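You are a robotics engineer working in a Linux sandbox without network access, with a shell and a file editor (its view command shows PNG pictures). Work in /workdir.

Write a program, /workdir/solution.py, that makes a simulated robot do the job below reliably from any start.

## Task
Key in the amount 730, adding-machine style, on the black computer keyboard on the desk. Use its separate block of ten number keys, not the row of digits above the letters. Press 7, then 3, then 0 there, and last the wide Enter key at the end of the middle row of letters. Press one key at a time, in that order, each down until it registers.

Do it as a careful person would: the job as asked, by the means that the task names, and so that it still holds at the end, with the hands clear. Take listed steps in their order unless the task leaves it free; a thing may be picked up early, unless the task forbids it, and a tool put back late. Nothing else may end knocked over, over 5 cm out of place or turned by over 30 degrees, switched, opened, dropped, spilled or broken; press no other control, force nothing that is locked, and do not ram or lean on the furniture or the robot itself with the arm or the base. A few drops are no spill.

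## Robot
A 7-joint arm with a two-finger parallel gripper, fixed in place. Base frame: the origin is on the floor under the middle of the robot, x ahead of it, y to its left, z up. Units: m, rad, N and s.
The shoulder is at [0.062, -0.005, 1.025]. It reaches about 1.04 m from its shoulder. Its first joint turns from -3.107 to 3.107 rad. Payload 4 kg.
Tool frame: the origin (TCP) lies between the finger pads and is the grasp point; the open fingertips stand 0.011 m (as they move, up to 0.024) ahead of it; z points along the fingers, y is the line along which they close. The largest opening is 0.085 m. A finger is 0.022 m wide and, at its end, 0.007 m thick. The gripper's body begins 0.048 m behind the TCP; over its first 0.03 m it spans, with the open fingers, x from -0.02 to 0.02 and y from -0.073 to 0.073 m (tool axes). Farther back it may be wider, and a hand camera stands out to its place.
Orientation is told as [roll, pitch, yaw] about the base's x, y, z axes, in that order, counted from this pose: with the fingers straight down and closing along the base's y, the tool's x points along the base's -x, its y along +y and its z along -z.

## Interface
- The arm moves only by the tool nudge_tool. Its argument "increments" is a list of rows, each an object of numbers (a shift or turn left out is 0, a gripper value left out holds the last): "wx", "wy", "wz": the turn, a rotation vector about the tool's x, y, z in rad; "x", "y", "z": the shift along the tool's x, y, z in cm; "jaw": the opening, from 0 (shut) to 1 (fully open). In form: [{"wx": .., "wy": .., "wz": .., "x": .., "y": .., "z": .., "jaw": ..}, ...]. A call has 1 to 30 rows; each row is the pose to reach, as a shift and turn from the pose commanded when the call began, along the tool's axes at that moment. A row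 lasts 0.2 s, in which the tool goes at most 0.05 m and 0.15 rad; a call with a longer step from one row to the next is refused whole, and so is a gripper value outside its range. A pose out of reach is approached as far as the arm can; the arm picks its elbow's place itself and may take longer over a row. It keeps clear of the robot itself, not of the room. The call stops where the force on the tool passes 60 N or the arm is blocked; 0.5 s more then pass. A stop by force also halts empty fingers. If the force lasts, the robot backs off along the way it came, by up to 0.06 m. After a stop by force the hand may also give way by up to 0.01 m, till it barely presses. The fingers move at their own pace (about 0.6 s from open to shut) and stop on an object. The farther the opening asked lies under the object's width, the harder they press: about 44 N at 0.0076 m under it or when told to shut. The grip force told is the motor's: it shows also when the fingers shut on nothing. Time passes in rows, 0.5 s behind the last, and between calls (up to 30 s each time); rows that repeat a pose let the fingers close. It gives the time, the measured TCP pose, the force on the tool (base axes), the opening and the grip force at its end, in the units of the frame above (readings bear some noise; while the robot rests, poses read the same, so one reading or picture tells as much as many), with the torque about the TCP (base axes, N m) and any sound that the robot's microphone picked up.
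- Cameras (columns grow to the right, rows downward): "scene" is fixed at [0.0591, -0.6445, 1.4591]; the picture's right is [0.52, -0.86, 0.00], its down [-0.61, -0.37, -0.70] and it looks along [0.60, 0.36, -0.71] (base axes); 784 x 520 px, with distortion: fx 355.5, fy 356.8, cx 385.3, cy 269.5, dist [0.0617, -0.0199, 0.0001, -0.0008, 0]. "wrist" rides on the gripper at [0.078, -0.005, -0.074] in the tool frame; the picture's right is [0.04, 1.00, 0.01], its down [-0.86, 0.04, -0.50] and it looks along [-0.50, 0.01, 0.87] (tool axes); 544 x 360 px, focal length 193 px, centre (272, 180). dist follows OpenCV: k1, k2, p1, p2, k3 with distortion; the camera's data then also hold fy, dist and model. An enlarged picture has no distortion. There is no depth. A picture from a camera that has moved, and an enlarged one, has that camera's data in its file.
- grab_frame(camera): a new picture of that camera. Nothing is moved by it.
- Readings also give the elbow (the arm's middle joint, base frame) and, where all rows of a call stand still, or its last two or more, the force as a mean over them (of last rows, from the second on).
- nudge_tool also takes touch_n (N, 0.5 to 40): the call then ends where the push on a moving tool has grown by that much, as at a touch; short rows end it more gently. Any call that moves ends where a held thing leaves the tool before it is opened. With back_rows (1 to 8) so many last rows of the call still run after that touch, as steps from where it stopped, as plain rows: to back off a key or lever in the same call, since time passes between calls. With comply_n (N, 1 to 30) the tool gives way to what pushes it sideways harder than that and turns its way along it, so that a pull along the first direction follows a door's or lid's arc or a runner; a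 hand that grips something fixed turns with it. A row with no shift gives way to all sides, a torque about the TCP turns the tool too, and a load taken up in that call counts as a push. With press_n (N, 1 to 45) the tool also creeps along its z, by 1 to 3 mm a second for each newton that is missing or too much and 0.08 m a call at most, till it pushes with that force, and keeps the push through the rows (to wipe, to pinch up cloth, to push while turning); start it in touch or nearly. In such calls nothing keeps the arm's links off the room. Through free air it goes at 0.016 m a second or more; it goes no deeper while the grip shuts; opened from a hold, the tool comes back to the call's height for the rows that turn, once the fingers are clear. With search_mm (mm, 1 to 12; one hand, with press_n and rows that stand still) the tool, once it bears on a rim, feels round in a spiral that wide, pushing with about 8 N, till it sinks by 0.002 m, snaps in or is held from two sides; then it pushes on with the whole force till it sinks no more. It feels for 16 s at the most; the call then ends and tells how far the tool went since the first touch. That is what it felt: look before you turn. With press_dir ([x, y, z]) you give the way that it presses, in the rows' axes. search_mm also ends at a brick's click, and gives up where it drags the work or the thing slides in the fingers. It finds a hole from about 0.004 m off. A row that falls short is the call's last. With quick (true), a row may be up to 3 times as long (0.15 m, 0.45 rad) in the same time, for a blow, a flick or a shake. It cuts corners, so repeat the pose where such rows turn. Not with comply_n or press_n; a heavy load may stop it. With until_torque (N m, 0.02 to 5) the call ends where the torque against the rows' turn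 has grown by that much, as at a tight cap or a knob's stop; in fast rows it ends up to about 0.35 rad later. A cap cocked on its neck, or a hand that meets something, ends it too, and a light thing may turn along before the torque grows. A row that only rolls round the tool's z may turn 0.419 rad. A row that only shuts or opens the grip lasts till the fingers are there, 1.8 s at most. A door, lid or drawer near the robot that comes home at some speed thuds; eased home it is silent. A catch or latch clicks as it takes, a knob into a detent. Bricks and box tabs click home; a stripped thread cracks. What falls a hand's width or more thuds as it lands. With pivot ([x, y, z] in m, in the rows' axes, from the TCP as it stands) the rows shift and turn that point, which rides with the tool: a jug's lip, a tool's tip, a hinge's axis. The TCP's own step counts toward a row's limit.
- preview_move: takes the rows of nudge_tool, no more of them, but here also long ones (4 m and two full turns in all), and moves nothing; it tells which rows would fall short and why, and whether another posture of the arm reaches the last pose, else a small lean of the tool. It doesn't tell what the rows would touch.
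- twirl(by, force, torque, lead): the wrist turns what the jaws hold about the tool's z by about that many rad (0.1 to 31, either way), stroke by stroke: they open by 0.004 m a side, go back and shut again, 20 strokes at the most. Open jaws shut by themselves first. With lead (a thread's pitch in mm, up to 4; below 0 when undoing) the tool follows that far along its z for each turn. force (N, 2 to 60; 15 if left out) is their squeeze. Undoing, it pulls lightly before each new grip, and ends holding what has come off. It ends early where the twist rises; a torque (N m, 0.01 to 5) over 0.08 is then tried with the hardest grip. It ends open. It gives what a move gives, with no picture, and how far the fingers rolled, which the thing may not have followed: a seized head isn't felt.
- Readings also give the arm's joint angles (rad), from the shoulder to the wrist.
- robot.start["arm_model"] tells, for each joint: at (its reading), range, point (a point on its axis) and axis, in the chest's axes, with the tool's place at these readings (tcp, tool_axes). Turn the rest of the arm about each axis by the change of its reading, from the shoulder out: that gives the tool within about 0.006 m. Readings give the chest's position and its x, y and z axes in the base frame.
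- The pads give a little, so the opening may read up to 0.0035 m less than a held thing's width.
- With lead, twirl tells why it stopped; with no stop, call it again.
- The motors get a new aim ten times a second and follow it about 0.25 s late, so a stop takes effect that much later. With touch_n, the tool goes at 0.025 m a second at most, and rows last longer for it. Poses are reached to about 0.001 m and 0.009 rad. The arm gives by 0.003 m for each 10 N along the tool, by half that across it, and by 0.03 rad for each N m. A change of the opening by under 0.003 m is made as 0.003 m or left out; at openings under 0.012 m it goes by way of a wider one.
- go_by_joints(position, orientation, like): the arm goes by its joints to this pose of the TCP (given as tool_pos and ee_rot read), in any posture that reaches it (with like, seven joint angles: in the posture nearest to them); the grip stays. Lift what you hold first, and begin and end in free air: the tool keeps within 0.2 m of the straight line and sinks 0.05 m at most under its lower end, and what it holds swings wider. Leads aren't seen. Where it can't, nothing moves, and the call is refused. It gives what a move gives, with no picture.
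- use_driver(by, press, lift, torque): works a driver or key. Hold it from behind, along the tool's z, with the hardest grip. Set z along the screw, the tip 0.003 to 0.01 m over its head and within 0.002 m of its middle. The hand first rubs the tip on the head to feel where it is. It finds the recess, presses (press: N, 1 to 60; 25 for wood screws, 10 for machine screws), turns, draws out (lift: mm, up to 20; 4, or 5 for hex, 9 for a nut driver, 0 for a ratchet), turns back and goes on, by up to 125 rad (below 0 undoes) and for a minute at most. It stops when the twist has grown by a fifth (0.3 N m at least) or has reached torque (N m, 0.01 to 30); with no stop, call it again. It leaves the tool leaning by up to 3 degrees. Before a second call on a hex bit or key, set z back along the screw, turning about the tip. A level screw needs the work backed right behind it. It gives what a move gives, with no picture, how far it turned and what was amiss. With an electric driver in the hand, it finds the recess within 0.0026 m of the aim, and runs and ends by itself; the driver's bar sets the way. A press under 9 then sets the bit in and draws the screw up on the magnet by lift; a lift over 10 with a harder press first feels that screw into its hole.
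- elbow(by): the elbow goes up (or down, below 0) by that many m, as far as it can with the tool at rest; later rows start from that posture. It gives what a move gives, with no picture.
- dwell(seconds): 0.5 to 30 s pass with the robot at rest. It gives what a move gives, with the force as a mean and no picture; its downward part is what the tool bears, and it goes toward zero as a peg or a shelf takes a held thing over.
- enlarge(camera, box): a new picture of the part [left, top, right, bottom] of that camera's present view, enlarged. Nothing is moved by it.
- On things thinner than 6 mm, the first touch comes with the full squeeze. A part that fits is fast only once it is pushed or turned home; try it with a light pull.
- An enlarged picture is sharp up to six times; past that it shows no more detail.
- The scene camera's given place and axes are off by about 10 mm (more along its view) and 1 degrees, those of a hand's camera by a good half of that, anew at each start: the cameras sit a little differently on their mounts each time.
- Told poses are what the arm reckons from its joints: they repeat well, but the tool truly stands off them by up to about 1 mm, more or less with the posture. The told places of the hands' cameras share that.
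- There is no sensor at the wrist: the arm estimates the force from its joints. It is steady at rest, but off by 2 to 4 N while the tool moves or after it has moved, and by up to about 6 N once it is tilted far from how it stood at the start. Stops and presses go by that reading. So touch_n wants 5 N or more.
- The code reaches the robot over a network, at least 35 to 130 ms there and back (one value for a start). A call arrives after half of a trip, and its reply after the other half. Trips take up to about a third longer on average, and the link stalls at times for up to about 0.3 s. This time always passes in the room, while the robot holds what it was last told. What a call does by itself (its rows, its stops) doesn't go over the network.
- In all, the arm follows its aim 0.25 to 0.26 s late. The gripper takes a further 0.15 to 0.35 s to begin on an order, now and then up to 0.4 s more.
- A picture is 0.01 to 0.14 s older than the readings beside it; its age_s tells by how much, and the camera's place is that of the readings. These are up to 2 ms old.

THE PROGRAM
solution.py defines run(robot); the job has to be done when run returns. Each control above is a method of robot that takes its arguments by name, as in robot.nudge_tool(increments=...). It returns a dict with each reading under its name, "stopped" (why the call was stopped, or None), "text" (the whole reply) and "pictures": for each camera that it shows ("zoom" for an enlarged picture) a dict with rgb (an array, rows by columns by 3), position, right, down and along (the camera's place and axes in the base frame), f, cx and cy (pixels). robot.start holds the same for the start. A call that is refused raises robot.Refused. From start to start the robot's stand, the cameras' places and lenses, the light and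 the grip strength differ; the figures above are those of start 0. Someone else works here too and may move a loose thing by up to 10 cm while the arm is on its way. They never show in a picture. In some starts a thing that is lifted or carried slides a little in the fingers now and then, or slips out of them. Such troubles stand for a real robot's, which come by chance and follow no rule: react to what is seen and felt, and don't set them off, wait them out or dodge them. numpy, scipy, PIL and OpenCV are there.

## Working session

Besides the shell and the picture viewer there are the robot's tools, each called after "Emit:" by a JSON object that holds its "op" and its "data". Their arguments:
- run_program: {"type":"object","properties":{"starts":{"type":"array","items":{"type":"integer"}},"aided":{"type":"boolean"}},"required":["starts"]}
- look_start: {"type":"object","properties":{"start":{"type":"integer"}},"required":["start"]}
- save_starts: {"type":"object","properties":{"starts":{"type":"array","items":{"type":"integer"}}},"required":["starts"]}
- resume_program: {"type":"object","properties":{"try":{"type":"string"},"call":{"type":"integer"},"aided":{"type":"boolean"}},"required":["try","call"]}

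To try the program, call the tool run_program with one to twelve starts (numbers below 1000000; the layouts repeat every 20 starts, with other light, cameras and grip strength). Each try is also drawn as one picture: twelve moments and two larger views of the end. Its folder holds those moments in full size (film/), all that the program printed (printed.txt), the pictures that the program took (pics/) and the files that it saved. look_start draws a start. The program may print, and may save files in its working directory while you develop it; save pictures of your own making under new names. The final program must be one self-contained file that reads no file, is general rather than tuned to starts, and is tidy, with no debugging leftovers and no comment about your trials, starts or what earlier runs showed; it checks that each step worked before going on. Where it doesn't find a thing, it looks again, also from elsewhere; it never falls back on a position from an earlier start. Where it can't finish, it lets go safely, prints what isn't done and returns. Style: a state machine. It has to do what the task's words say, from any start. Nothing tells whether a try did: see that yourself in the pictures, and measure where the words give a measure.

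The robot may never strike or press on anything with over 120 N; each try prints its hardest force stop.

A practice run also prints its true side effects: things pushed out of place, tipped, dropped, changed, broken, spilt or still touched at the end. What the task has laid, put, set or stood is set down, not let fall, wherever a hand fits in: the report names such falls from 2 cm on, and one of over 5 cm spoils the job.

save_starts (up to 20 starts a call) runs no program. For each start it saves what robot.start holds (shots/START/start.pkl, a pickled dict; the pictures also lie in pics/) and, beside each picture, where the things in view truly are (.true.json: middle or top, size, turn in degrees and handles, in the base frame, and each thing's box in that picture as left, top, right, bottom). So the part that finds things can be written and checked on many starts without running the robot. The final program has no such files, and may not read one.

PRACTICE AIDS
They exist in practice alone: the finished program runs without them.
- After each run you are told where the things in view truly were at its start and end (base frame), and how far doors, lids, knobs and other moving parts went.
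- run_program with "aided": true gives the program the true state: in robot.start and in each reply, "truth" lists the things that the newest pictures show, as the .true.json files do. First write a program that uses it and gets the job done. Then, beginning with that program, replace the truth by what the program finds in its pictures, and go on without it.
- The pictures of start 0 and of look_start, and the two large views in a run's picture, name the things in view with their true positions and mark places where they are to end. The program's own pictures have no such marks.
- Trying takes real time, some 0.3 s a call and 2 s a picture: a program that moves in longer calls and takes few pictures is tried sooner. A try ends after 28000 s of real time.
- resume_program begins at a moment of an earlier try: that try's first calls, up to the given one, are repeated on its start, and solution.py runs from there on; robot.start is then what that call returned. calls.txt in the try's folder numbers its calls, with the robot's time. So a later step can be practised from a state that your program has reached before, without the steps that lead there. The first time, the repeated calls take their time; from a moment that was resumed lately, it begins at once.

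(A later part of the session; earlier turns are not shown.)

Emit:
{"op": "run_program", "data": {"starts": [3014,4115,5216,6317,7418,8519]}}

```text
start 3014: the program ran to its end; ended at 88 s after 44 calls; force stops 0; side effects: none; picture: runs/011_start3014/film.png
truly, at the start (base frame, m): computer number pad 7 key middle [0.75, -0.096, 0.766], slid to -0.0 (shut 0.0, open 0.003); computer number pad 3 key middle [0.691, -0.101, 0.766], slid to -0.0 (shut 0.0, open 0.003); computer number pad 0 key middle [0.702, -0.055, 0.766], slid to -0.0 (shut 0.0, open 0.003); computer enter key middle [0.761, -0.018, 0.766], slid to -0.0 (shut 0.0, open 0.003); lid middle [0.549, -0.463, 0.872], turned -111.0 degrees; library card middle [0.463, -0.341, 0.75], turned -103.0 degrees; club pass middle [0.462, -0.334, 0.749], turned -121.0 degrees; vitamin bottle middle [0.549, -0.463, 0.814], turned -111.0 degrees; microphone lead plug middle [0.416, -0.22, 0.756], turned -132.0 degrees; microphone lead middle [0.52, -0.32, 0.752]; cream tube middle [0.559, -0.234, 0.839], turned -90.0 degrees; monitor power key middle [0.634, -0.364, 0.881], slid to -0.0 (shut 0.0, open 0.003); microphone middle [0.637, -0.435, 0.997], turned -131.0 degrees; cream tube cap middle [0.559, -0.234, 0.76], turned -90.0 degrees; computer mouse middle [0.658, -0.317, 0.767], turned 81.0 degrees; display cable plug middle [0.564, -0.14, 0.756], turned -132.0 degrees
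truly, at the end (base frame, m): computer number pad 7 key middle [0.75, -0.096, 0.766], slid to -0.0 (shut 0.0, open 0.003); computer number pad 3 key middle [0.691, -0.101, 0.766], slid to -0.0 (shut 0.0, open 0.003); computer number pad 0 key middle [0.702, -0.055, 0.766], slid to -0.0 (shut 0.0, open 0.003); computer enter key middle [0.761, -0.018, 0.766], slid to -0.0 (shut 0.0, open 0.003); laptop lid middle [0.482, -0.039, 0.767], turned to -0.0 degrees (shut 0.0, open 112.0); laptop middle [0.484, -0.041, 0.755], turned -132.0 degrees; cream tube middle [0.559, -0.234, 0.839], turned -90.0 degrees; display cable plug middle [0.564, -0.14, 0.756], turned -132.0 degrees; microphone lead plug middle [0.416, -0.22, 0.756], turned -132.0 degrees; cream tube cap middle [0.559, -0.234, 0.76], turned -90.0 degrees; computer number pad 2 key middle [0.705, -0.085, 0.766], slid to -0.0 (shut 0.0, open 0.003); computer number pad 1 key middle [0.718, -0.069, 0.766], slid to -0.0 (shut 0.0, open 0.003); computer number pad 6 key middle [0.707, -0.114, 0.766], slid to -0.0 (shut 0.0, open 0.003); computer number pad 5 key middle [0.721, -0.098, 0.766], slid to -0.0 (shut 0.0, open 0.003); computer number pad 4 key middle [0.734, -0.082, 0.766], slid to -0.0 (shut 0.0, open 0.003); computer number pad 9 key middle [0.723, -0.128, 0.766], slid to -0.0 (shut 0.0, open 0.003)
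truly, parts that move: computer number pad 7 key slides from 0 (shut) to 3 (open) mm: -0 at the start, -0 to -0 on the way, -0 at the end; computer number pad 3 key slides from 0 (shut) to 3 (open) mm: -0 at the start, -0 to -0 on the way, -0 at the end; computer number pad 0 key slides from 0 (shut) to 3 (open) mm: -0 at the start, -0 to -0 on the way, -0 at the end; computer enter key slides from 0 (shut) to 3 (open) mm: -0 at the start, -0 to -0 on the way, -0 at the end; monitor power key slides from 0 (shut) to 3 (open) mm: -0 at the start, -0 to -0 on the way, -0 at the end; laptop lid turns from 0 (shut) to 112 (open) degrees: -0 at the start, -0 to -0 on the way, -0 at the end; computer number pad 2 key slides from 0 (shut) to 3 (open) mm: -0 at the start, -0 to -0 on the way, -0 at the end; computer number pad 1 key slides from 0 (shut) to 3 (open) mm: -0 at the start, -0 to -0 on the way, -0 at the end
7 registered
3 registered
0 registered
Enter registered
Done: 730 and Enter are keyed in, and the hand is clear.

start 4115: the program ran to its end; ended at 78 s after 44 calls; force stops 0; side effects: none; picture: runs/011_start4115/film.png
truly, at the start (base frame, m): computer number pad 7 key middle [0.705, -0.189, 0.759], slid to -0.0 (shut 0.0, open 0.003); computer number pad 3 key middle [0.646, -0.187, 0.759], slid to -0.0 (shut 0.0, open 0.003); computer number pad 0 key middle [0.662, -0.143, 0.759], slid to -0.0 (shut 0.0, open 0.003); computer enter key middle [0.725, -0.113, 0.759], slid to -0.0 (shut 0.0, open 0.003); laptop lid middle [0.445, -0.1, 0.761], turned to -0.0 degrees (shut 0.0, open 112.0); laptop middle [0.447, -0.102, 0.749], turned -139.0 degrees; computer space key middle [0.783, 0.002, 0.759], slid to -0.0 (shut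 0.0, open 0.003); computer m key middle [0.764, -0.048, 0.759], slid to -0.0 (shut 0.0, open 0.003); computer n key middle [0.779, -0.035, 0.759], slid to -0.0 (shut 0.0, open 0.003); computer l key middle [0.753, -0.087, 0.759], slid to -0.0 (shut 0.0, open 0.003); computer b key middle [0.793, -0.021, 0.759], slid to -0.0 (shut 0.0, open 0.003); computer number pad 1 key middle [0.676, -0.158, 0.759], slid to -0.0 (shut 0.0, open 0.003); computer keyboard middle [0.756, -0.08, 0.75], turned -137.0 degrees; computer j key middle [0.783, -0.06, 0.759], slid to -0.0 (shut 0.0, open 0.003); computer v key middle [0.808, -0.008, 0.759], slid to -0.0 (shut 0.0, open 0.003); computer number pad 2 key middle [0.661, -0.173, 0.759], slid to -0.0 (shut 0.0, open 0.003)
truly, at the end (base frame, m): computer number pad 7 key middle [0.705, -0.189, 0.76], slid to -0.0 (shut 0.0, open 0.003); computer number pad 3 key middle [0.646, -0.187, 0.76], slid to -0.0 (shut 0.0, open 0.003); computer number pad 0 key middle [0.662, -0.143, 0.76], slid to -0.0 (shut 0.0, open 0.003); computer enter key middle [0.725, -0.113, 0.76], slid to -0.0 (shut 0.0, open 0.003); laptop lid middle [0.445, -0.1, 0.761], turned to -0.0 degrees (shut 0.0, open 112.0); laptop middle [0.447, -0.102, 0.749], turned -139.0 degrees; display cable plug middle [0.514, -0.21, 0.749], turned -139.0 degrees; cream tube middle [0.461, -0.336, 0.831], turned -139.0 degrees; microphone lead plug middle [0.358, -0.272, 0.749], turned -139.0 degrees; computer number pad 2 key middle [0.661, -0.173, 0.76], slid to -0.0 (shut 0.0, open 0.003); computer number pad 1 key middle [0.676, -0.158, 0.76], slid to -0.0 (shut 0.0, open 0.003); computer number pad 6 key middle [0.66, -0.202, 0.76], slid to -0.0 (shut 0.0, open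 0.003); computer number pad 5 key middle [0.675, -0.188, 0.76], slid to -0.0 (shut 0.0, open 0.003); computer number pad 4 key middle [0.691, -0.174, 0.76], slid to -0.0 (shut 0.0, open 0.003); computer number pad 9 key middle [0.674, -0.218, 0.76], slid to -0.0 (shut 0.0, open 0.003)
truly, parts that move: computer number pad 7 key slides from 0 (shut) to 3 (open) mm: -0 at the start, -0 to -0 on the way, -0 at the end; computer number pad 3 key slides from 0 (shut) to 3 (open) mm: -0 at the start, -0 to -0 on the way, -0 at the end; computer number pad 0 key slides from 0 (shut) to 3 (open) mm: -0 at the start, -0 to -0 on the way, -0 at the end; computer enter key slides from 0 (shut) to 3 (open) mm: -0 at the start, -0 to -0 on the way, -0 at the end; laptop lid turns from 0 (shut) to 112 (open) degrees: -0 at the start, -0 to -0 on the way, -0 at the end; computer space key slides from 0 (shut) to 3 (open) mm: -0 at the start, -0 to -0 on the way, -0 at the end; computer m key slides from 0 (shut) to 3 (open) mm: -0 at the start, -0 to -0 on the way, -0 at the end; computer n key slides from 0 (shut) to 3 (open) mm: -0 at the start, -0 to -0 on the way, -0 at the end
7 registered
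3 registered
0 registered
Enter registered
Done: 730 and Enter are keyed in, and the hand is clear.

start 5216: the program ran to its end; ended at 77 s after 44 calls; force stops 0; side effects: none; picture: runs/011_start5216/film.png
truly, at the start (base frame, m): computer number pad 7 key middle [0.712, -0.226, 0.761], slid to -0.0 (shut 0.0, open 0.003); computer number pad 3 key middle [0.653, -0.22, 0.761], slid to -0.0 (shut 0.0, open 0.003); computer number pad 0 key middle [0.672, -0.177, 0.761], slid to -0.0 (shut 0.0, open 0.003); computer enter key middle [0.737, -0.151, 0.761], slid to -0.0 (shut 0.0, open 0.003); laptop lid middle [0.458, -0.122, 0.762], turned to -0.0 degrees (shut 0.0, open 112.0); laptop middle [0.46, -0.124, 0.751], turned -142.0 degrees; display cable plug middle [0.521, -0.236, 0.751], turned -142.0 degrees; computer number pad 2 key middle [0.669, -0.207, 0.761], slid to -0.0 (shut 0.0, open 0.003); computer number pad 1 key middle [0.685, -0.193, 0.761], slid to -0.0 (shut 0.0, open 0.003); cream tube middle [0.481, -0.339, 0.829], turned -94.0 degrees; computer number pad 6 key middle [0.666, -0.236, 0.761], slid to -0.0 (shut 0.0, open 0.003); computer number pad 5 key middle [0.683, -0.223, 0.761], slid to -0.0 (shut 0.0, open 0.003); microphone lead plug middle [0.361, -0.288, 0.751], turned -142.0 degrees; computer number pad 4 key middle [0.699, -0.21, 0.761], slid to -0.0 (shut 0.0, open 0.003); computer m key middle [0.779, -0.089, 0.761], slid to -0.0 (shut 0.0, open 0.003); computer l key middle [0.766, -0.127, 0.761], slid to -0.0 (shut 0.0, open 0.003)
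truly, at the end (base frame, m): computer number pad 7 key middle [0.712, -0.226, 0.761], slid to -0.0 (shut 0.0, open 0.003); computer number pad 3 key middle [0.653, -0.22, 0.761], slid to -0.0 (shut 0.0, open 0.003); computer number pad 0 key middle [0.672, -0.177, 0.761], slid to -0.0 (shut 0.0, open 0.003); computer enter key middle [0.737, -0.151, 0.761], slid to -0.0 (shut 0.0, open 0.003); laptop lid middle [0.458, -0.122, 0.762], turned to -0.0 degrees (shut 0.0, open 112.0); laptop middle [0.46, -0.124, 0.751], turned -142.0 degrees; display cable plug middle [0.521, -0.236, 0.751], turned -142.0 degrees; cream tube middle [0.481, -0.339, 0.829], turned -94.0 degrees; microphone lead plug middle [0.361, -0.288, 0.751], turned -142.0 degrees; computer number pad 2 key middle [0.669, -0.207, 0.761], slid to -0.0 (shut 0.0, open 0.003); computer number pad 1 key middle [0.685, -0.193, 0.761], slid to -0.0 (shut 0.0, open 0.003)
truly, parts that move: computer number pad 7 key slides from 0 (shut) to 3 (open) mm: -0 at the start, -0 to -0 on the way, -0 at the end; computer number pad 3 key slides from 0 (shut) to 3 (open) mm: -0 at the start, -0 to -0 on the way, -0 at the end; computer number pad 0 key slides from 0 (shut) to 3 (open) mm: -0 at the start, -0 to -0 on the way, -0 at the end; computer enter key slides from 0 (shut) to 3 (open) mm: -0 at the start, -0 to -0 on the way, -0 at the end; laptop lid turns from 0 (shut) to 112 (open) degrees: -0 at the start, -0 to -0 on the way, -0 at the end; computer number pad 2 key slides from 0 (shut) to 3 (open) mm: -0 at the start, -0 to -0 on the way, -0 at the end; computer number pad 1 key slides from 0 (shut) to 3 (open) mm: -0 at the start, -0 to -0 on the way, -0 at the end; computer number pad 6 key slides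 from 0 (shut) to 3 (open) mm: -0 at the start, -0 to -0 on the way, -0 at the end
7 registered
3 registered
0 registered
Enter registered
Done: 730 and Enter are keyed in, and the hand is clear.

start 6317: the program ran to its end; ended at 87 s after 44 calls; force stops 0; side effects: none; picture: runs/011_start6317/film.png
truly, at the start (base frame, m): computer number pad 7 key middle [0.728, -0.123, 0.766], slid to -0.0 (shut 0.0, open 0.003); computer number pad 3 key middle [0.669, -0.127, 0.766], slid to -0.0 (shut 0.0, open 0.003); computer number pad 0 key middle [0.681, -0.082, 0.766], slid to -0.0 (shut 0.0, open 0.003); computer enter key middle [0.741, -0.045, 0.766], slid to -0.0 (shut 0.0, open 0.003); cream tube middle [0.536, -0.252, 0.838], turned -152.0 degrees; monitor power key middle [0.607, -0.39, 0.881], slid to -0.0 (shut 0.0, open 0.003); display cable plug middle [0.541, -0.164, 0.756], turned -133.0 degrees; cream tube cap middle [0.536, -0.252, 0.76], turned -152.0 degrees; laptop lid middle [0.461, -0.062, 0.767], turned to -0.0 degrees (shut 0.0, open 112.0); laptop middle [0.463, -0.064, 0.755], turned -133.0 degrees; microphone lead plug middle [0.392, -0.242, 0.756], turned -133.0 degrees; monitor screen middle [0.83, -0.2, 1.06], turned to 8.0 degrees (shut -4.0, open 14.0); computer number pad 6 key middle [0.685, -0.141, 0.766], slid to -0.0 (shut 0.0, open 0.003); computer number pad 2 key middle [0.683, -0.111, 0.766], slid to -0.0 (shut 0.0, open 0.003); computer number pad 9 key middle [0.701, -0.155, 0.766], slid to -0.0 (shut 0.0, open 0.003); computer number pad 5 key middle [0.699, -0.125, 0.766], slid to -0.0 (shut 0.0, open 0.003)
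truly, at the end (base frame, m): computer number pad 7 key middle [0.728, -0.123, 0.766], slid to -0.0 (shut 0.0, open 0.003); computer number pad 3 key middle [0.669, -0.127, 0.766], slid to -0.0 (shut 0.0, open 0.003); computer number pad 0 key middle [0.681, -0.082, 0.766], slid to -0.0 (shut 0.0, open 0.003); computer enter key middle [0.741, -0.045, 0.766], slid to -0.0 (shut 0.0, open 0.003); laptop lid middle [0.461, -0.062, 0.767], turned to -0.0 degrees (shut 0.0, open 112.0); laptop middle [0.463, -0.064, 0.755], turned -133.0 degrees; cream tube middle [0.536, -0.252, 0.838], turned -152.0 degrees; display cable plug middle [0.541, -0.164, 0.756], turned -133.0 degrees; microphone lead plug middle [0.392, -0.242, 0.756], turned -133.0 degrees; cream tube cap middle [0.536, -0.252, 0.76], turned -152.0 degrees; computer number pad 2 key middle [0.683, -0.111, 0.766], slid to -0.0 (shut 0.0, open 0.003); computer number pad 1 key middle [0.697, -0.096, 0.766], slid to -0.0 (shut 0.0, open 0.003); computer number pad 6 key middle [0.685, -0.141, 0.766], slid to -0.0 (shut 0.0, open 0.003); computer number pad 5 key middle [0.699, -0.125, 0.766], slid to -0.0 (shut 0.0, open 0.003); computer number pad 4 key middle [0.712, -0.109, 0.766], slid to -0.0 (shut 0.0, open 0.003); computer number pad 9 key middle [0.701, -0.155, 0.766], slid to -0.0 (shut 0.0, open 0.003)
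truly, parts that move: computer number pad 7 key slides from 0 (shut) to 3 (open) mm: -0 at the start, -0 to -0 on the way, -0 at the end; computer number pad 3 key slides from 0 (shut) to 3 (open) mm: -0 at the start, -0 to -0 on the way, -0 at the end; computer number pad 0 key slides from 0 (shut) to 3 (open) mm: -0 at the start, -0 to -0 on the way, -0 at the end; computer enter key slides from 0 (shut) to 3 (open) mm: -0 at the start, -0 to -0 on the way, -0 at the end; monitor power key slides from 0 (shut) to 3 (open) mm: -0 at the start, -0 to -0 on the way, -0 at the end; laptop lid turns from 0 (shut) to 112 (open) degrees: -0 at the start, -0 to -0 on the way, -0 at the end; monitor screen turns from -4 (shut) to 14 (open) degrees: 8 at the start, 8 to 8 on the way, 8 at the end; computer number pad 6 key slides from 0 (shut) to 3 (open) mm: -0 at the start, -0 to -0 on the way, -0 at the end
7 registered
3 registered
0 registered
Enter registered
Done: 730 and Enter are keyed in, and the hand is clear.

start 7418: the program ran to its end; ended at 78 s after 44 calls; force stops 0; side effects: none; picture: runs/011_start7418/film.png
truly, at the start (base frame, m): computer number pad 7 key middle [0.742, -0.118, 0.764], slid to -0.0 (shut 0.0, open 0.003); computer number pad 3 key middle [0.683, -0.122, 0.764], slid to -0.0 (shut 0.0, open 0.003); computer number pad 0 key middle [0.695, -0.077, 0.764], slid to -0.0 (shut 0.0, open 0.003); computer enter key middle [0.754, -0.04, 0.764], slid to -0.0 (shut 0.0, open 0.003); laptop lid middle [0.474, -0.057, 0.765], turned to -0.0 degrees (shut 0.0, open 112.0); laptop middle [0.477, -0.059, 0.753], turned -133.0 degrees; display cable plug middle [0.555, -0.16, 0.754], turned -133.0 degrees;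 cream tube middle [0.56, -0.26, 0.84], turned -100.0 degrees; microphone lead plug middle [0.406, -0.238, 0.754], turned -133.0 degrees; computer number pad 2 key middle [0.697, -0.106, 0.764], slid to -0.0 (shut 0.0, open 0.003); computer number pad 1 key middle [0.711, -0.091, 0.764], slid to -0.0 (shut 0.0, open 0.003); cream tube cap middle [0.56, -0.26, 0.758], turned -100.0 degrees; computer number pad 6 key middle [0.699, -0.136, 0.764], slid to -0.0 (shut 0.0, open 0.003); computer number pad 5 key middle [0.713, -0.12, 0.764], slid to -0.0 (shut 0.0, open 0.003); computer number pad 4 key middle [0.726, -0.104, 0.764], slid to -0.0 (shut 0.0, open 0.003); computer number pad 9 key middle [0.715, -0.15, 0.764], slid to -0.0 (shut 0.0, open 0.003)
truly, at the end (base frame, m): computer number pad 7 key middle [0.742, -0.118, 0.764], slid to -0.0 (shut 0.0, open 0.003); computer number pad 3 key middle [0.683, -0.122, 0.764], slid to -0.0 (shut 0.0, open 0.003); computer number pad 0 key middle [0.695, -0.077, 0.764], slid to -0.0 (shut 0.0, open 0.003); computer enter key middle [0.754, -0.04, 0.764], slid to -0.0 (shut 0.0, open 0.003); laptop lid middle [0.474, -0.057, 0.765], turned to -0.0 degrees (shut 0.0, open 112.0); laptop middle [0.477, -0.059, 0.753], turned -133.0 degrees; display cable plug middle [0.555, -0.16, 0.754], turned -133.0 degrees; cream tube middle [0.56, -0.26, 0.84], turned -100.0 degrees; microphone lead plug middle [0.406, -0.238, 0.754], turned -133.0 degrees; computer number pad 2 key middle [0.697, -0.106, 0.764], slid to -0.0 (shut 0.0, open 0.003); cream tube cap middle [0.56, -0.26, 0.758], turned -100.0 degrees; computer number pad 1 key middle [0.711, -0.091, 0.764], slid to -0.0 (shut 0.0, open 0.003); computer number pad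 6 key middle [0.699, -0.136, 0.764], slid to -0.0 (shut 0.0, open 0.003); computer number pad 5 key middle [0.713, -0.12, 0.764], slid to -0.0 (shut 0.0, open 0.003); computer number pad 4 key middle [0.726, -0.104, 0.764], slid to -0.0 (shut 0.0, open 0.003); computer number pad 9 key middle [0.715, -0.15, 0.764], slid to -0.0 (shut 0.0, open 0.003)
truly, parts that move: computer number pad 7 key slides from 0 (shut) to 3 (open) mm: -0 at the start, -0 to -0 on the way, -0 at the end; computer number pad 3 key slides from 0 (shut) to 3 (open) mm: -0 at the start, -0 to -0 on the way, -0 at the end; computer number pad 0 key slides from 0 (shut) to 3 (open) mm: -0 at the start, -0 to -0 on the way, -0 at the end; computer enter key slides from 0 (shut) to 3 (open) mm: -0 at the start, -0 to -0 on the way, -0 at the end; laptop lid turns from 0 (shut) to 112 (open) degrees: -0 at the start, -0 to -0 on the way, -0 at the end; computer number pad 2 key slides from 0 (shut) to 3 (open) mm: -0 at the start, -0 to -0 on the way, -0 at the end; computer number pad 1 key slides from 0 (shut) to 3 (open) mm: -0 at the start, -0 to -0 on the way, -0 at the end; computer number pad 6 key slides from 0 (shut) to 3 (open) mm: -0 at the start, -0 to -0 on the way, -0 at the end
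7 registered
3 registered
0 registered
Enter registered
Done: 730 and Enter are keyed in, and the hand is clear.

start 8519: the program ran to its end; ended at 89 s after 44 calls; force stops 0; side effects: none; picture: runs/011_start8519/film.png
truly, at the start (base frame, m): computer number pad 7 key middle [0.743, -0.088, 0.76], slid to -0.0 (shut 0.0, open 0.003); computer number pad 3 key middle [0.684, -0.094, 0.76], slid to -0.0 (shut 0.0, open 0.003); computer number pad 0 key middle [0.694, -0.048, 0.76], slid to -0.0 (shut 0.0, open 0.003); computer enter key middle [0.753, -0.01, 0.76], slid to -0.0 (shut 0.0, open 0.003); lid middle [0.547, -0.458, 0.851], turned -110.0 degrees; library card middle [0.459, -0.337, 0.744], turned -102.0 degrees; club pass middle [0.458, -0.33, 0.743], turned -120.0 degrees; cream tube middle [0.543, -0.306, 0.831], turned -55.0 degrees; vitamin bottle middle [0.547, -0.458, 0.8], turned -110.0 degrees; microphone lead middle [0.493, -0.337, 0.746]; microphone lead plug middle [0.41, -0.217, 0.75], turned -131.0 degrees; monitor power key middle [0.63, -0.358, 0.875], slid to -0.0 (shut 0.0, open 0.003); cream tube cap middle [0.543, -0.306, 0.754], turned -55.0 degrees; microphone middle [0.634, -0.429, 0.991], turned -130.0 degrees; computer mouse middle [0.648, -0.318, 0.761], turned 45.0 degrees; microphone record key middle [0.664, -0.453, 0.765], slid to -0.0 (shut 0.0, open 0.003)
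truly, at the end (base frame, m): computer number pad 7 key middle [0.743, -0.088, 0.76], slid to -0.0 (shut 0.0, open 0.003); computer number pad 3 key middle [0.684, -0.094, 0.76], slid to -0.0 (shut 0.0, open 0.003); computer number pad 0 key middle [0.694, -0.048, 0.76], slid to -0.0 (shut 0.0, open 0.003); computer enter key middle [0.753, -0.01, 0.76], slid to -0.0 (shut 0.0, open 0.003); laptop lid middle [0.473, -0.035, 0.761], turned to -0.0 degrees (shut 0.0, open 112.0); laptop middle [0.476, -0.037, 0.749], turned -131.0 degrees; display cable plug middle [0.557, -0.135, 0.75], turned -131.0 degrees; microphone lead plug middle [0.41, -0.217, 0.75], turned -131.0 degrees; cream tube middle [0.543, -0.306, 0.831], turned -55.0 degrees; computer number pad 2 key middle [0.697, -0.078, 0.76], slid to -0.0 (shut 0.0, open 0.003); computer number pad 1 key middle [0.71, -0.062, 0.76], slid to -0.0 (shut 0.0, open 0.003); computer number pad 6 key middle [0.7, -0.108, 0.76], slid to -0.0 (shut 0.0, open 0.003); computer number pad 5 key middle [0.713, -0.091, 0.76], slid to -0.0 (shut 0.0, open 0.003); computer number pad 4 key middle [0.727, -0.075, 0.76], slid to -0.0 (shut 0.0, open 0.003); computer number pad 9 key middle [0.716, -0.121, 0.76], slid to -0.0 (shut 0.0, open 0.003); computer number pad 8 key middle [0.73, -0.105, 0.76], slid to -0.0 (shut 0.0, open 0.003)
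truly, parts that move: computer number pad 7 key slides from 0 (shut) to 3 (open) mm: -0 at the start, -0 to -0 on the way, -0 at the end; computer number pad 3 key slides from 0 (shut) to 3 (open) mm: -0 at the start, -0 to -0 on the way, -0 at the end; computer number pad 0 key slides from 0 (shut) to 3 (open) mm: -0 at the start, -0 to -0 on the way, -0 at the end; computer enter key slides from 0 (shut) to 3 (open) mm: -0 at the start, -0 to -0 on the way, -0 at the end; monitor power key slides from 0 (shut) to 3 (open) mm: -0 at the start, -0 to -0 on the way, -0 at the end; microphone record key slides from 0 (shut) to 3 (open) mm: -0 at the start, -0 to -0 on the way, -0 at the end; laptop lid turns from 0 (shut) to 112 (open) degrees: -0 at the start, -0 to -0 on the way, -0 at the end; computer number pad 2 key slides from 0 (shut) to 3 (open) mm: -0 at the start, -0 to -0 on the way, -0 at the end
7 registered
3 registered
0 registered
Enter registered
Done: 730 and Enter are keyed in, and the hand is clear.
```

```bash
cd /workdir && cmp solution.py main.py && echo same && wc -l solution.py && cat solution.py
```

```text
same
513 solution.py
"""Key in 7, 3, 0 on the keyboard's number block, then Enter.

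The hand camera finds the keyboard by the pattern of its white key legends.
Views from several sides give both the keyboard's place and the error in the
camera's told mounting. The shut fingertips then tap one key at a time, and
each tap has to give exactly one click.

    PREPARE -> SEARCH -> MEASURE -> (LOOK -> PRESS) for each key -> WITHDRAW
"""
from dataclasses import dataclass, replace
from enum import Enum, auto

import cv2
import numpy as np
from scipy.optimize import least_squares
from scipy.spatial import cKDTree
from scipy.spatial.transform import Rotation

UP = np.array([0.0, 0.0, 1.0])

# The key layout, in metres. A place on the keyboard is a complex number: real
# to the typist's right, imaginary away from the typist, 0 at the block's 7.
PITCH = 0.0209
LETTER_PITCH = 0.0195
BLOCK = {digit: PITCH * complex(column, -row)
         for row, digits in enumerate(("789", "456", "123", "0"))
         for column, digit in enumerate(digits)}
LETTERS = [complex(-0.2718 + 0.00545 * row + LETTER_PITCH * column, -PITCH * row)
           for row, count in enumerate((10, 10, 9, 7)) for column in range(count)]
LEGENDS = np.array(list(BLOCK.values()) + LETTERS)
ENTER = complex(-0.0671, -2 * PITCH)

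# The shut fingertips are longer than a key, so each aim lies a few millimetres
# toward the sides on which that key has no neighbour.
SEQUENCE = (
    ("7", BLOCK["7"] + complex(-0.002, 0.004)),
    ("3", BLOCK["3"] + complex(0.002, -0.004)),
    ("0", BLOCK["0"] + complex(0.0, -0.004)),
    ("Enter", ENTER + complex(0.003, -0.002)),
)

USUAL_DESK_HEIGHT = 0.75            # only sets the size of legend that the search expects
VIEWS_AGREE = 0.0012                # largest RMS misfit of a measuring view
STILL_IN_PLACE = 0.002              # a keyboard seen farther off than this is measured anew
FINGERTIP = 0.023                   # the shut fingertips stand this far ahead of the TCP
HOVER_GAP = 0.035                   # fingertips over the keys when moving across them
PRESS_GAP = 0.012                   # fingertips over the key when a tap begins
PRESS_STROKE = 0.026                # longest way down in a tap
PRESS_FORCES = (7.0, 11.0, 16.0)    # N, for the first and any further taps on a key
HOME = np.array([0.42, 0.0, 1.06])  # free air in front of the robot
LINE_OF_SIGHT = np.array([-0.225, 0.0, 0.974])  # in tool axes; passes well beside the fingers

# Search poses: (shift ahead and to the left of HOME, yaw, lean). Angles are in
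# degrees; a lean draws the wrist back, so that the camera looks farther out.
SEARCH_POSES = ((0.0, 0.0, -30, 25), (0.08, -0.10, -40, 20), (0.08, 0.12, -25, 25),
                (0.0, 0.0, -75, 25), (0.0, 0.0, 30, 25))
# Views of the keyboard: (place looked at, distance, turn from the typist's heading, lean).
MEASURING_VIEWS = ((-0.06 - 0.03j, 0.26, 0, 15), (-0.03 - 0.03j, 0.22, 0, 30),
                   (-0.02 - 0.03j, 0.22, -70, 28), (-0.02 - 0.03j, 0.22, -80, 4),
                   (-0.02 - 0.03j, 0.20, -40, 6), (-0.02 - 0.03j, 0.18, 0, 10))
CHECKING_VIEWS = ((-0.02 - 0.03j, 0.18, 0, 10), (-0.04 - 0.03j, 0.24, -15, 18))


class Trouble(Exception):
    """The job cannot go on."""


# --------------------------------------------------------------------- geometry

def tool_axes(roll, pitch, yaw):
    """The tool's axes, as columns, for an orientation as the robot tells it."""
    return Rotation.from_euler("xyz", [roll, pitch, yaw]).as_matrix() @ np.diag([-1.0, 1.0, -1.0])


@dataclass(frozen=True)
class Camera:
    """A pinhole camera; the columns of axes are its right, down and along."""
    position: np.ndarray
    axes: np.ndarray
    focal: float
    centre: np.ndarray

    @classmethod
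    def of(cls, picture):
        axes = np.column_stack([picture["right"], picture["down"], picture["along"]])
        return cls(np.asarray(picture["position"], float), axes, picture["f"],
                   np.array([picture["cx"], picture["cy"]]))

    def corrected(self, mount_error):
        """The camera after a shift and a turn, six numbers in its own axes."""
        return replace(self, position=self.position + self.axes @ mount_error[:3],
                       axes=self.axes @ Rotation.from_rotvec(mount_error[3:]).as_matrix())

    def project(self, points):
        local = (points - self.position) @ self.axes
        return self.centre + self.focal * local[..., :2] / local[..., 2:]

    def onto_plane(self, pixels, height):
        """Where the rays through these pixels meet a level plane."""
        flat = (np.asarray(pixels, float) - self.centre) / self.focal
        rays = np.column_stack([flat, np.ones(len(flat))]) @ self.axes.T
        reach = (height - self.position[2]) / np.minimum(rays[:, 2], -1e-3)
        return self.position + reach[:, None] * rays


@dataclass(frozen=True)
class Keyboard:
    """The layout's origin on the key tops, the heading of its rows, and its size."""
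    origin: np.ndarray
    angle: float
    scale: float = 1.0

    @property
    def facing(self):
        """The heading in which the typist looks."""
        return self.angle + np.pi / 2

    def locate(self, places):
        """Base-frame points of places on the layout."""
        flat = np.asarray(places) * self.scale * np.exp(1j * self.angle)
        return self.origin + np.stack([flat.real, flat.imag, np.zeros_like(flat.real)], axis=-1)

    def distance_to(self, other):
        """The farthest that a key of the job lies from its place on the other keyboard."""
        aims = [aim for _, aim in SEQUENCE]
        return np.linalg.norm(self.locate(aims) - other.locate(aims), axis=1).max()


@dataclass(frozen=True)
class Sighting:
    """Legends recognised in one picture, and the keyboard that they alone suggest."""
    camera: Camera
    places: np.ndarray
    pixels: np.ndarray
    keyboard: Keyboard


# ----------------------------------------------------------------------- vision

def find_marks(rgb, camera, height):
    """Middles of legend-sized bright marks on dark ground, as x + iy on a level plane."""
    grey = cv2.GaussianBlur(rgb.min(axis=2).astype(np.float32), (0, 0), 0.6)
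    rows, columns = grey.shape
    middle = camera.onto_plane([[columns / 2, rows / 2]], height)[0]
    pixels_per_m = camera.focal / ((middle - camera.position) @ camera.axes[:, 2])
    size = int(np.clip(0.012 * pixels_per_m, 7, 61)) | 1
    kernel = np.ones((size, size), np.uint8)
    ground = cv2.morphologyEx(grey, cv2.MORPH_OPEN, kernel)
    lift = grey - ground
    peak = cv2.dilate(lift, kernel)
    grain = np.median(lift)
    mask = (lift > 0.5 * peak) & (peak > 15 + 2.5 * grain) & (peak > 0.6 * ground)
    outlines, _ = cv2.findContours(mask.astype(np.uint8), cv2.RETR_LIST, cv2.CHAIN_APPROX_NONE)

    marks = []
    for outline in outlines:
        pixels = outline[:, 0]
        is_hole = cv2.contourArea(outline, oriented=True) > 0
        is_cut = pixels.min() < 1 or (pixels.max(axis=0) > (columns - 2, rows - 2)).any()
        if len(pixels) < 4 or is_hole or is_cut:
            continue
        millimetres = 1000 * camera.onto_plane(pixels, height)[:, :2]
        (x, y), radius = cv2.minEnclosingCircle(millimetres.astype(np.float32))
        if 3.0 < radius < 10.0:
            marks.append(complex(x, y) / 1000)
    return np.array(marks)


def nearest(tree, points):
    """Distance to, and index of, the mark nearest to each complex point."""
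    return tree.query(np.stack([points.real, points.imag], axis=-1))


def fit_similarity(places, marks):
    """Complex gain and offset for which gain * places + offset best fits the marks."""
    spread = places - places.mean()
    gain = np.vdot(spread, marks - marks.mean()) / np.vdot(spread, spread)
    return gain, marks.mean() - gain * places.mean()


def block_guesses(marks, tree):
    """Gains and offsets that lay most of the number block onto marks."""
    block = LEGENDS[:len(BLOCK)]
    spans = marks[None, :] - marks[:, None]
    for first, second in ("09", "73", "19"):
        gains = spans / (BLOCK[second] - BLOCK[first])
        starts, ends = np.nonzero((abs(gains) > 0.75) & (abs(gains) < 1.35))
        gains = gains[starts, ends]
        offsets = marks[starts] - gains * BLOCK[first]
        misses, _ = nearest(tree, gains[:, None] * block + offsets[:, None])
        good = (misses < 0.004).sum(axis=1) >= 8
        yield from zip(gains[good], offsets[good])


def match_layout(marks):
    """Lay the layout onto the marks: (places, their marks), or None if it fits nowhere."""
    if len(marks) < len(BLOCK):
        return None
    tree = cKDTree(np.column_stack([marks.real, marks.imag]))
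    best = None
    for gain, offset in block_guesses(marks, tree):
        # Grow the fit from the block out over the letters.
        for reach, tolerance in ((0.08, 0.004), (0.15, 0.005), (0.22, 0.005), (1.0, 0.004), (1.0, 0.003)):
            misses, index = nearest(tree, gain * LEGENDS + offset)
            hit = (misses < tolerance * abs(gain)) & (abs(LEGENDS) < reach)
            if hit.sum() < 6:
                break
            gain, offset = fit_similarity(LEGENDS[hit], marks[index[hit]])
        digits, letters = hit[:len(BLOCK)].sum(), hit[len(BLOCK):].sum()
        if digits < len(BLOCK) and (digits < 8 or letters < 10):
            continue
        # The block has bare deck beside and before it, unlike a patch of letters.
        others = (np.delete(marks, index[hit]) - offset) / gain
        near = abs(others[:, None] - LEGENDS[:len(BLOCK)]).min(axis=1) < 1.2 * PITCH
        crowd = (near & (others.imag < 0.3 * PITCH)).sum()
        if (crowd <= 2 or letters >= 20) and (best is None or hit.sum() > len(best[0])):
            best = LEGENDS[hit], marks[index[hit]]
    return best


def recognise(picture, height, mount_error):
    """The Sighting in a picture, or None; height is a rough one of the key tops."""
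    told = Camera.of(picture)
    camera = told.corrected(mount_error)
    match = match_layout(find_marks(picture["rgb"], camera, height))
    if match is None:
        return None
    places, marks = match
    gain, offset = fit_similarity(places, marks)
    # The layout's apparent size tells how far along the rays it lies.
    origin = camera.position + (np.array([offset.real, offset.imag, height]) - camera.position) / abs(gain)
    pixels = camera.project(np.column_stack([marks.real, marks.imag, np.full(len(marks), height)]))
    return Sighting(told, places, pixels, Keyboard(origin, float(np.angle(gain))))


def misfit(sighting, keyboard, mount_error):
    """How far each seen legend lies from where it should, in metres across the view."""
    camera = sighting.camera.corrected(mount_error)
    distance = np.linalg.norm(sighting.keyboard.origin - sighting.camera.position)
    errors = camera.project(keyboard.locate(sighting.places)) - sighting.pixels
    return errors.ravel() * distance / camera.focal


def fit_views(sightings):
    """Keyboard and camera mounting error that explain all sightings, and the worst view's RMS."""
    def unpack(values):
        return Keyboard(values[:3], values[3], values[4]), values[5:]

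    def residuals(values):
        keyboard, mount_error = unpack(values)
        # Each view counts alike, since its legends share the error of the arm's pose.
        seen = [misfit(sighting, keyboard, mount_error) / (0.0004 * np.sqrt(len(sighting.places)))
                for sighting in sightings]
        expected = [[(keyboard.scale - 1) / 0.01], mount_error[:3] / 0.006, mount_error[3:] / 0.01]
        return np.concatenate(seen + expected)

    guess = sightings[-1].keyboard
    values = np.concatenate([guess.origin, [guess.angle, 1.0], np.zeros(6)])
    keyboard, mount_error = unpack(least_squares(residuals, values, loss="soft_l1", x_scale=0.01).x)
    worst = max(np.sqrt(np.mean(misfit(sighting, keyboard, mount_error) ** 2)) for sighting in sightings)
    return keyboard, mount_error, worst


def refit(sighting, keyboard, mount_error):
    """The keyboard shifted and turned on the desk so as to fit a new sighting."""
    points = sighting.camera.corrected(mount_error).onto_plane(sighting.pixels, keyboard.origin[2])
    marks = points[:, 0] + 1j * points[:, 1]
    angle = float(np.angle(fit_similarity(sighting.places, marks)[0]))
    offset = marks.mean() - keyboard.scale * np.exp(1j * angle) * sighting.places.mean()
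    return Keyboard(np.array([offset.real, offset.imag, keyboard.origin[2]]), angle, keyboard.scale)


# -------------------------------------------------------------------------- arm

class Arm:
    """Moves and pictures in base-frame terms."""

    def __init__(self, robot):
        self.robot = robot
        self.reading = robot.start
        picture = robot.start["pictures"]["wrist"]
        camera = Camera.of(picture)
        self.picture_size = np.array(picture["rgb"].shape[1::-1])
        self.camera_in_tool = replace(camera, position=self.axes.T @ (camera.position - self.position),
                                      axes=self.axes.T @ camera.axes)

    @property
    def position(self):
        return np.array(self.reading["tool_pos"])

    @property
    def axes(self):
        return tool_axes(*self.reading["ee_rot"])

    def clicks(self):
        """How many clicks were heard during the last call."""
        return str(self.reading.get("heard", "")).count("click")

    def accept(self, reading):
        """Keep the reply to a move that should have met nothing."""
        self.reading = reading
        if reading["stopped"]:
            raise Trouble(f"the arm was stopped on its way ({reading['stopped']})")

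    def is_at(self, position, axes, within):
        turn = Rotation.from_matrix(self.axes.T @ axes).magnitude()
        return np.linalg.norm(position - self.position) < within and turn < 0.015 + 5 * within

    def move(self, position, axes, within=0.01):
        """Go straight to a pose with the fingers shut; True if the tool got there."""
        for _ in range(3):
            shift = self.axes.T @ (position - self.position)
            turn = Rotation.from_matrix(self.axes.T @ axes).as_rotvec()
            count = int(max(np.linalg.norm(shift) / 0.025, np.linalg.norm(turn) / 0.1)) + 1
            parts = [min(row / count, 1.0) for row in range(1, min(count + 2, 30) + 1)]
            rows = [dict(zip(("x", "y", "z", "wx", "wy", "wz", "jaw"),
                             [*(100 * part * shift).tolist(), *(part * turn).tolist(), 0.0]))
                    for part in parts]
            self.accept(self.robot.nudge_tool(increments=rows))
            if self.is_at(position, axes, within):
                return True
        return False

    def reposture(self, position, yaw, lean):
        """Go by the joints to a pose in free air, elbow up and wrist unwound; False if refused."""
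        heading = np.arctan2(position[1], position[0])
        wrist_roll = (yaw - heading) % (2 * np.pi) - np.pi
        try:
            self.accept(self.robot.go_by_joints(
                position=position.tolist(), orientation=[0.0, float(-lean), float(yaw)],
                like=[float(heading), 0.3, 0.0, 1.6, 0.0, 1.0, float(wrist_roll)]))
        except self.robot.Refused:
            return False
        return True

    def tap(self, force):
        """Go down slowly until the push has grown by force, and rise again in the same call."""
        steps = round(PRESS_STROKE / 0.001)
        depths = [0.001 * step for step in range(1, steps + 1)]
        depths += [PRESS_STROKE - 0.012, PRESS_STROKE - HOVER_GAP]
        self.reading = self.robot.nudge_tool(increments=[{"z": 100 * depth} for depth in depths],
                                             touch_n=force, back_rows=2)

    def enlarged(self, centre, zoom):
        """An enlarged hand-camera picture round a pixel of the plain one."""
        size = self.picture_size / zoom
        corner = np.clip(centre - size / 2, 0, self.picture_size - size)
        box = [int(edge) for edge in (*corner, *(corner + size))]
        return self.robot.enlarge(camera="wrist", box=box)["pictures"]["zoom"]


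# ---------------------------------------------------------------- state machine

class State(Enum):
    PREPARE = auto()
    SEARCH = auto()
    MEASURE = auto()
    LOOK = auto()
    PRESS = auto()
    WITHDRAW = auto()
    END = auto()


class Job:
    """Each state is a method that does one step, checks it and returns the next state."""

    MAX_SEARCHES = 10
    MAX_MEASURINGS = 8

    def __init__(self, robot):
        self.robot = robot
        self.arm = Arm(robot)
        self.keyboard = None
        self.mount_error = np.zeros(6)
        self.searches = 0
        self.measurings = 0
        self.keys_done = 0
        self.taps = 0
        self.problem = None

    def run(self):
        steps = {State.PREPARE: self.prepare, State.SEARCH: self.search, State.MEASURE: self.measure,
                 State.LOOK: self.look, State.PRESS: self.press, State.WITHDRAW: self.withdraw}
        state = State.PREPARE
        while state is not State.END:
            try:
                state = steps[state]()
            except (Trouble, self.robot.Refused) as error:
                self.problem = self.problem or str(error)
                state = State.END if state is State.WITHDRAW else State.WITHDRAW
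        self.report()

    def prepare(self):
        """Rise, shut the fingers and swing to the free air in front of the robot."""
        arm = self.arm
        x, y, z = arm.position
        arm.move(np.array([x, y, max(z, HOME[2])]), arm.axes)
        swing = Rotation.from_rotvec(-np.arctan2(y, x) * UP).as_matrix()
        arm.move(HOME, swing @ arm.axes)
        if arm.reading["gripper_width"] > 0.003:
            raise Trouble("the fingers did not shut")
        return State.SEARCH

    def search(self):
        """Look over the desk from the next search pose."""
        if self.searches == self.MAX_SEARCHES:
            raise Trouble("the keyboard was not found")
        arm = self.arm
        ahead, left, yaw, lean = SEARCH_POSES[self.searches % len(SEARCH_POSES)]
        self.searches += 1
        position = HOME + (ahead, left, 0.0)
        arm.move(position, arm.axes)
        if not arm.reposture(position, np.radians(yaw), np.radians(lean)):
            return State.SEARCH
        for across in (0.5, 0.75, 0.25):
            picture = arm.enlarged(arm.picture_size * (across, 0.38), 2.0)
            sighting = recognise(picture, USUAL_DESK_HEIGHT, self.mount_error)
            if sighting and len(sighting.places) >= 20:
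                self.keyboard = sighting.keyboard
                # Set the wrist so that it can turn to every view without unwinding.
                arm.reposture(position, self.keyboard.facing - np.radians(10), np.radians(15))
                return State.MEASURE
        return State.SEARCH

    def measure(self):
        """Fit the keyboard and the camera's mounting to views from several sides."""
        if self.measurings == self.MAX_MEASURINGS:
            raise Trouble("the keyboard's place could not be measured well enough")
        self.measurings += 1
        sightings = []
        for view in MEASURING_VIEWS:
            sighting = self.view(*view)
            if sighting:
                sightings.append(sighting)
                self.keyboard = sighting.keyboard
            elif not sightings:
                return State.SEARCH
        if len(sightings) < len(MEASURING_VIEWS) - 1:
            return State.MEASURE
        keyboard, mount_error, worst = fit_views(sightings)
        if worst > VIEWS_AGREE:
            return State.MEASURE
        self.keyboard, self.mount_error = keyboard, mount_error
        return State.LOOK

    def look(self):
        """Make sure that the keyboard still lies where it was measured."""
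        for view in CHECKING_VIEWS:
            sighting = self.view(*view)
            if sighting:
                seen = refit(sighting, self.keyboard, self.mount_error)
                if seen.distance_to(self.keyboard) < STILL_IN_PLACE:
                    return State.PRESS
                self.keyboard = seen
                return State.MEASURE
        return State.SEARCH

    def press(self):
        """Tap the next key; it is tapped again only if it gave no click."""
        arm = self.arm
        name, aim = SEQUENCE[self.keys_done]
        touching = self.keyboard.locate(aim) + FINGERTIP * UP
        axes = tool_axes(0.0, 0.0, self.keyboard.facing)
        if not (arm.move(touching + HOVER_GAP * UP, axes, within=0.003)
                and arm.move(touching + PRESS_GAP * UP, axes, within=0.0015)):
            raise Trouble(f"the {name} key is out of reach")
        arm.tap(PRESS_FORCES[self.taps])
        self.taps += 1
        clicks = arm.clicks()
        arm.move(touching + HOVER_GAP * UP, axes)
        clicks += arm.clicks()

        if clicks > 1:
            raise Trouble(f"{clicks} clicks were heard on the {name} key, so the entry is wrong")
        if clicks == 0:
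            if self.taps == len(PRESS_FORCES):
                raise Trouble(f"the {name} key did not register")
            return State.MEASURE
        print(f"{name} registered")
        self.keys_done += 1
        self.taps = 0
        return State.WITHDRAW if self.keys_done == len(SEQUENCE) else State.LOOK

    def withdraw(self):
        """Lift the hand off the keyboard and draw it back."""
        if self.keyboard is not None:
            self.arm.move(self.arm.position + 0.015 * UP, self.arm.axes)
            if not self.arm.move(HOME, self.arm.axes, within=0.05):
                raise Trouble("the arm did not get back")
        return State.END

    def view(self, place, distance, turn, lean):
        """Point the hand camera at a place on the keyboard; the Sighting there, or None."""
        camera = self.arm.camera_in_tool
        axes = tool_axes(0.0, -np.radians(lean), self.keyboard.facing)
        axes = axes @ Rotation.from_euler("z", -turn, degrees=True).as_matrix()
        target = camera.position + distance * LINE_OF_SIGHT
        self.arm.move(self.keyboard.locate(place) - axes @ target, axes)
        picture = self.arm.enlarged(camera.project(target), 1.7)
        return recognise(picture, self.keyboard.origin[2], self.mount_error)

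    def report(self):
        missing = [name for name, _ in SEQUENCE[self.keys_done:]]
        if missing:
            print(f"Not done: {', '.join(missing)} not keyed in, because {self.problem}.")
        elif self.problem:
            print(f"730 and Enter are keyed in, but the hand may not be clear: {self.problem}.")
        else:
            print("Done: 730 and Enter are keyed in, and the hand is clear.")


def run(robot):
    Job(robot).run()
```

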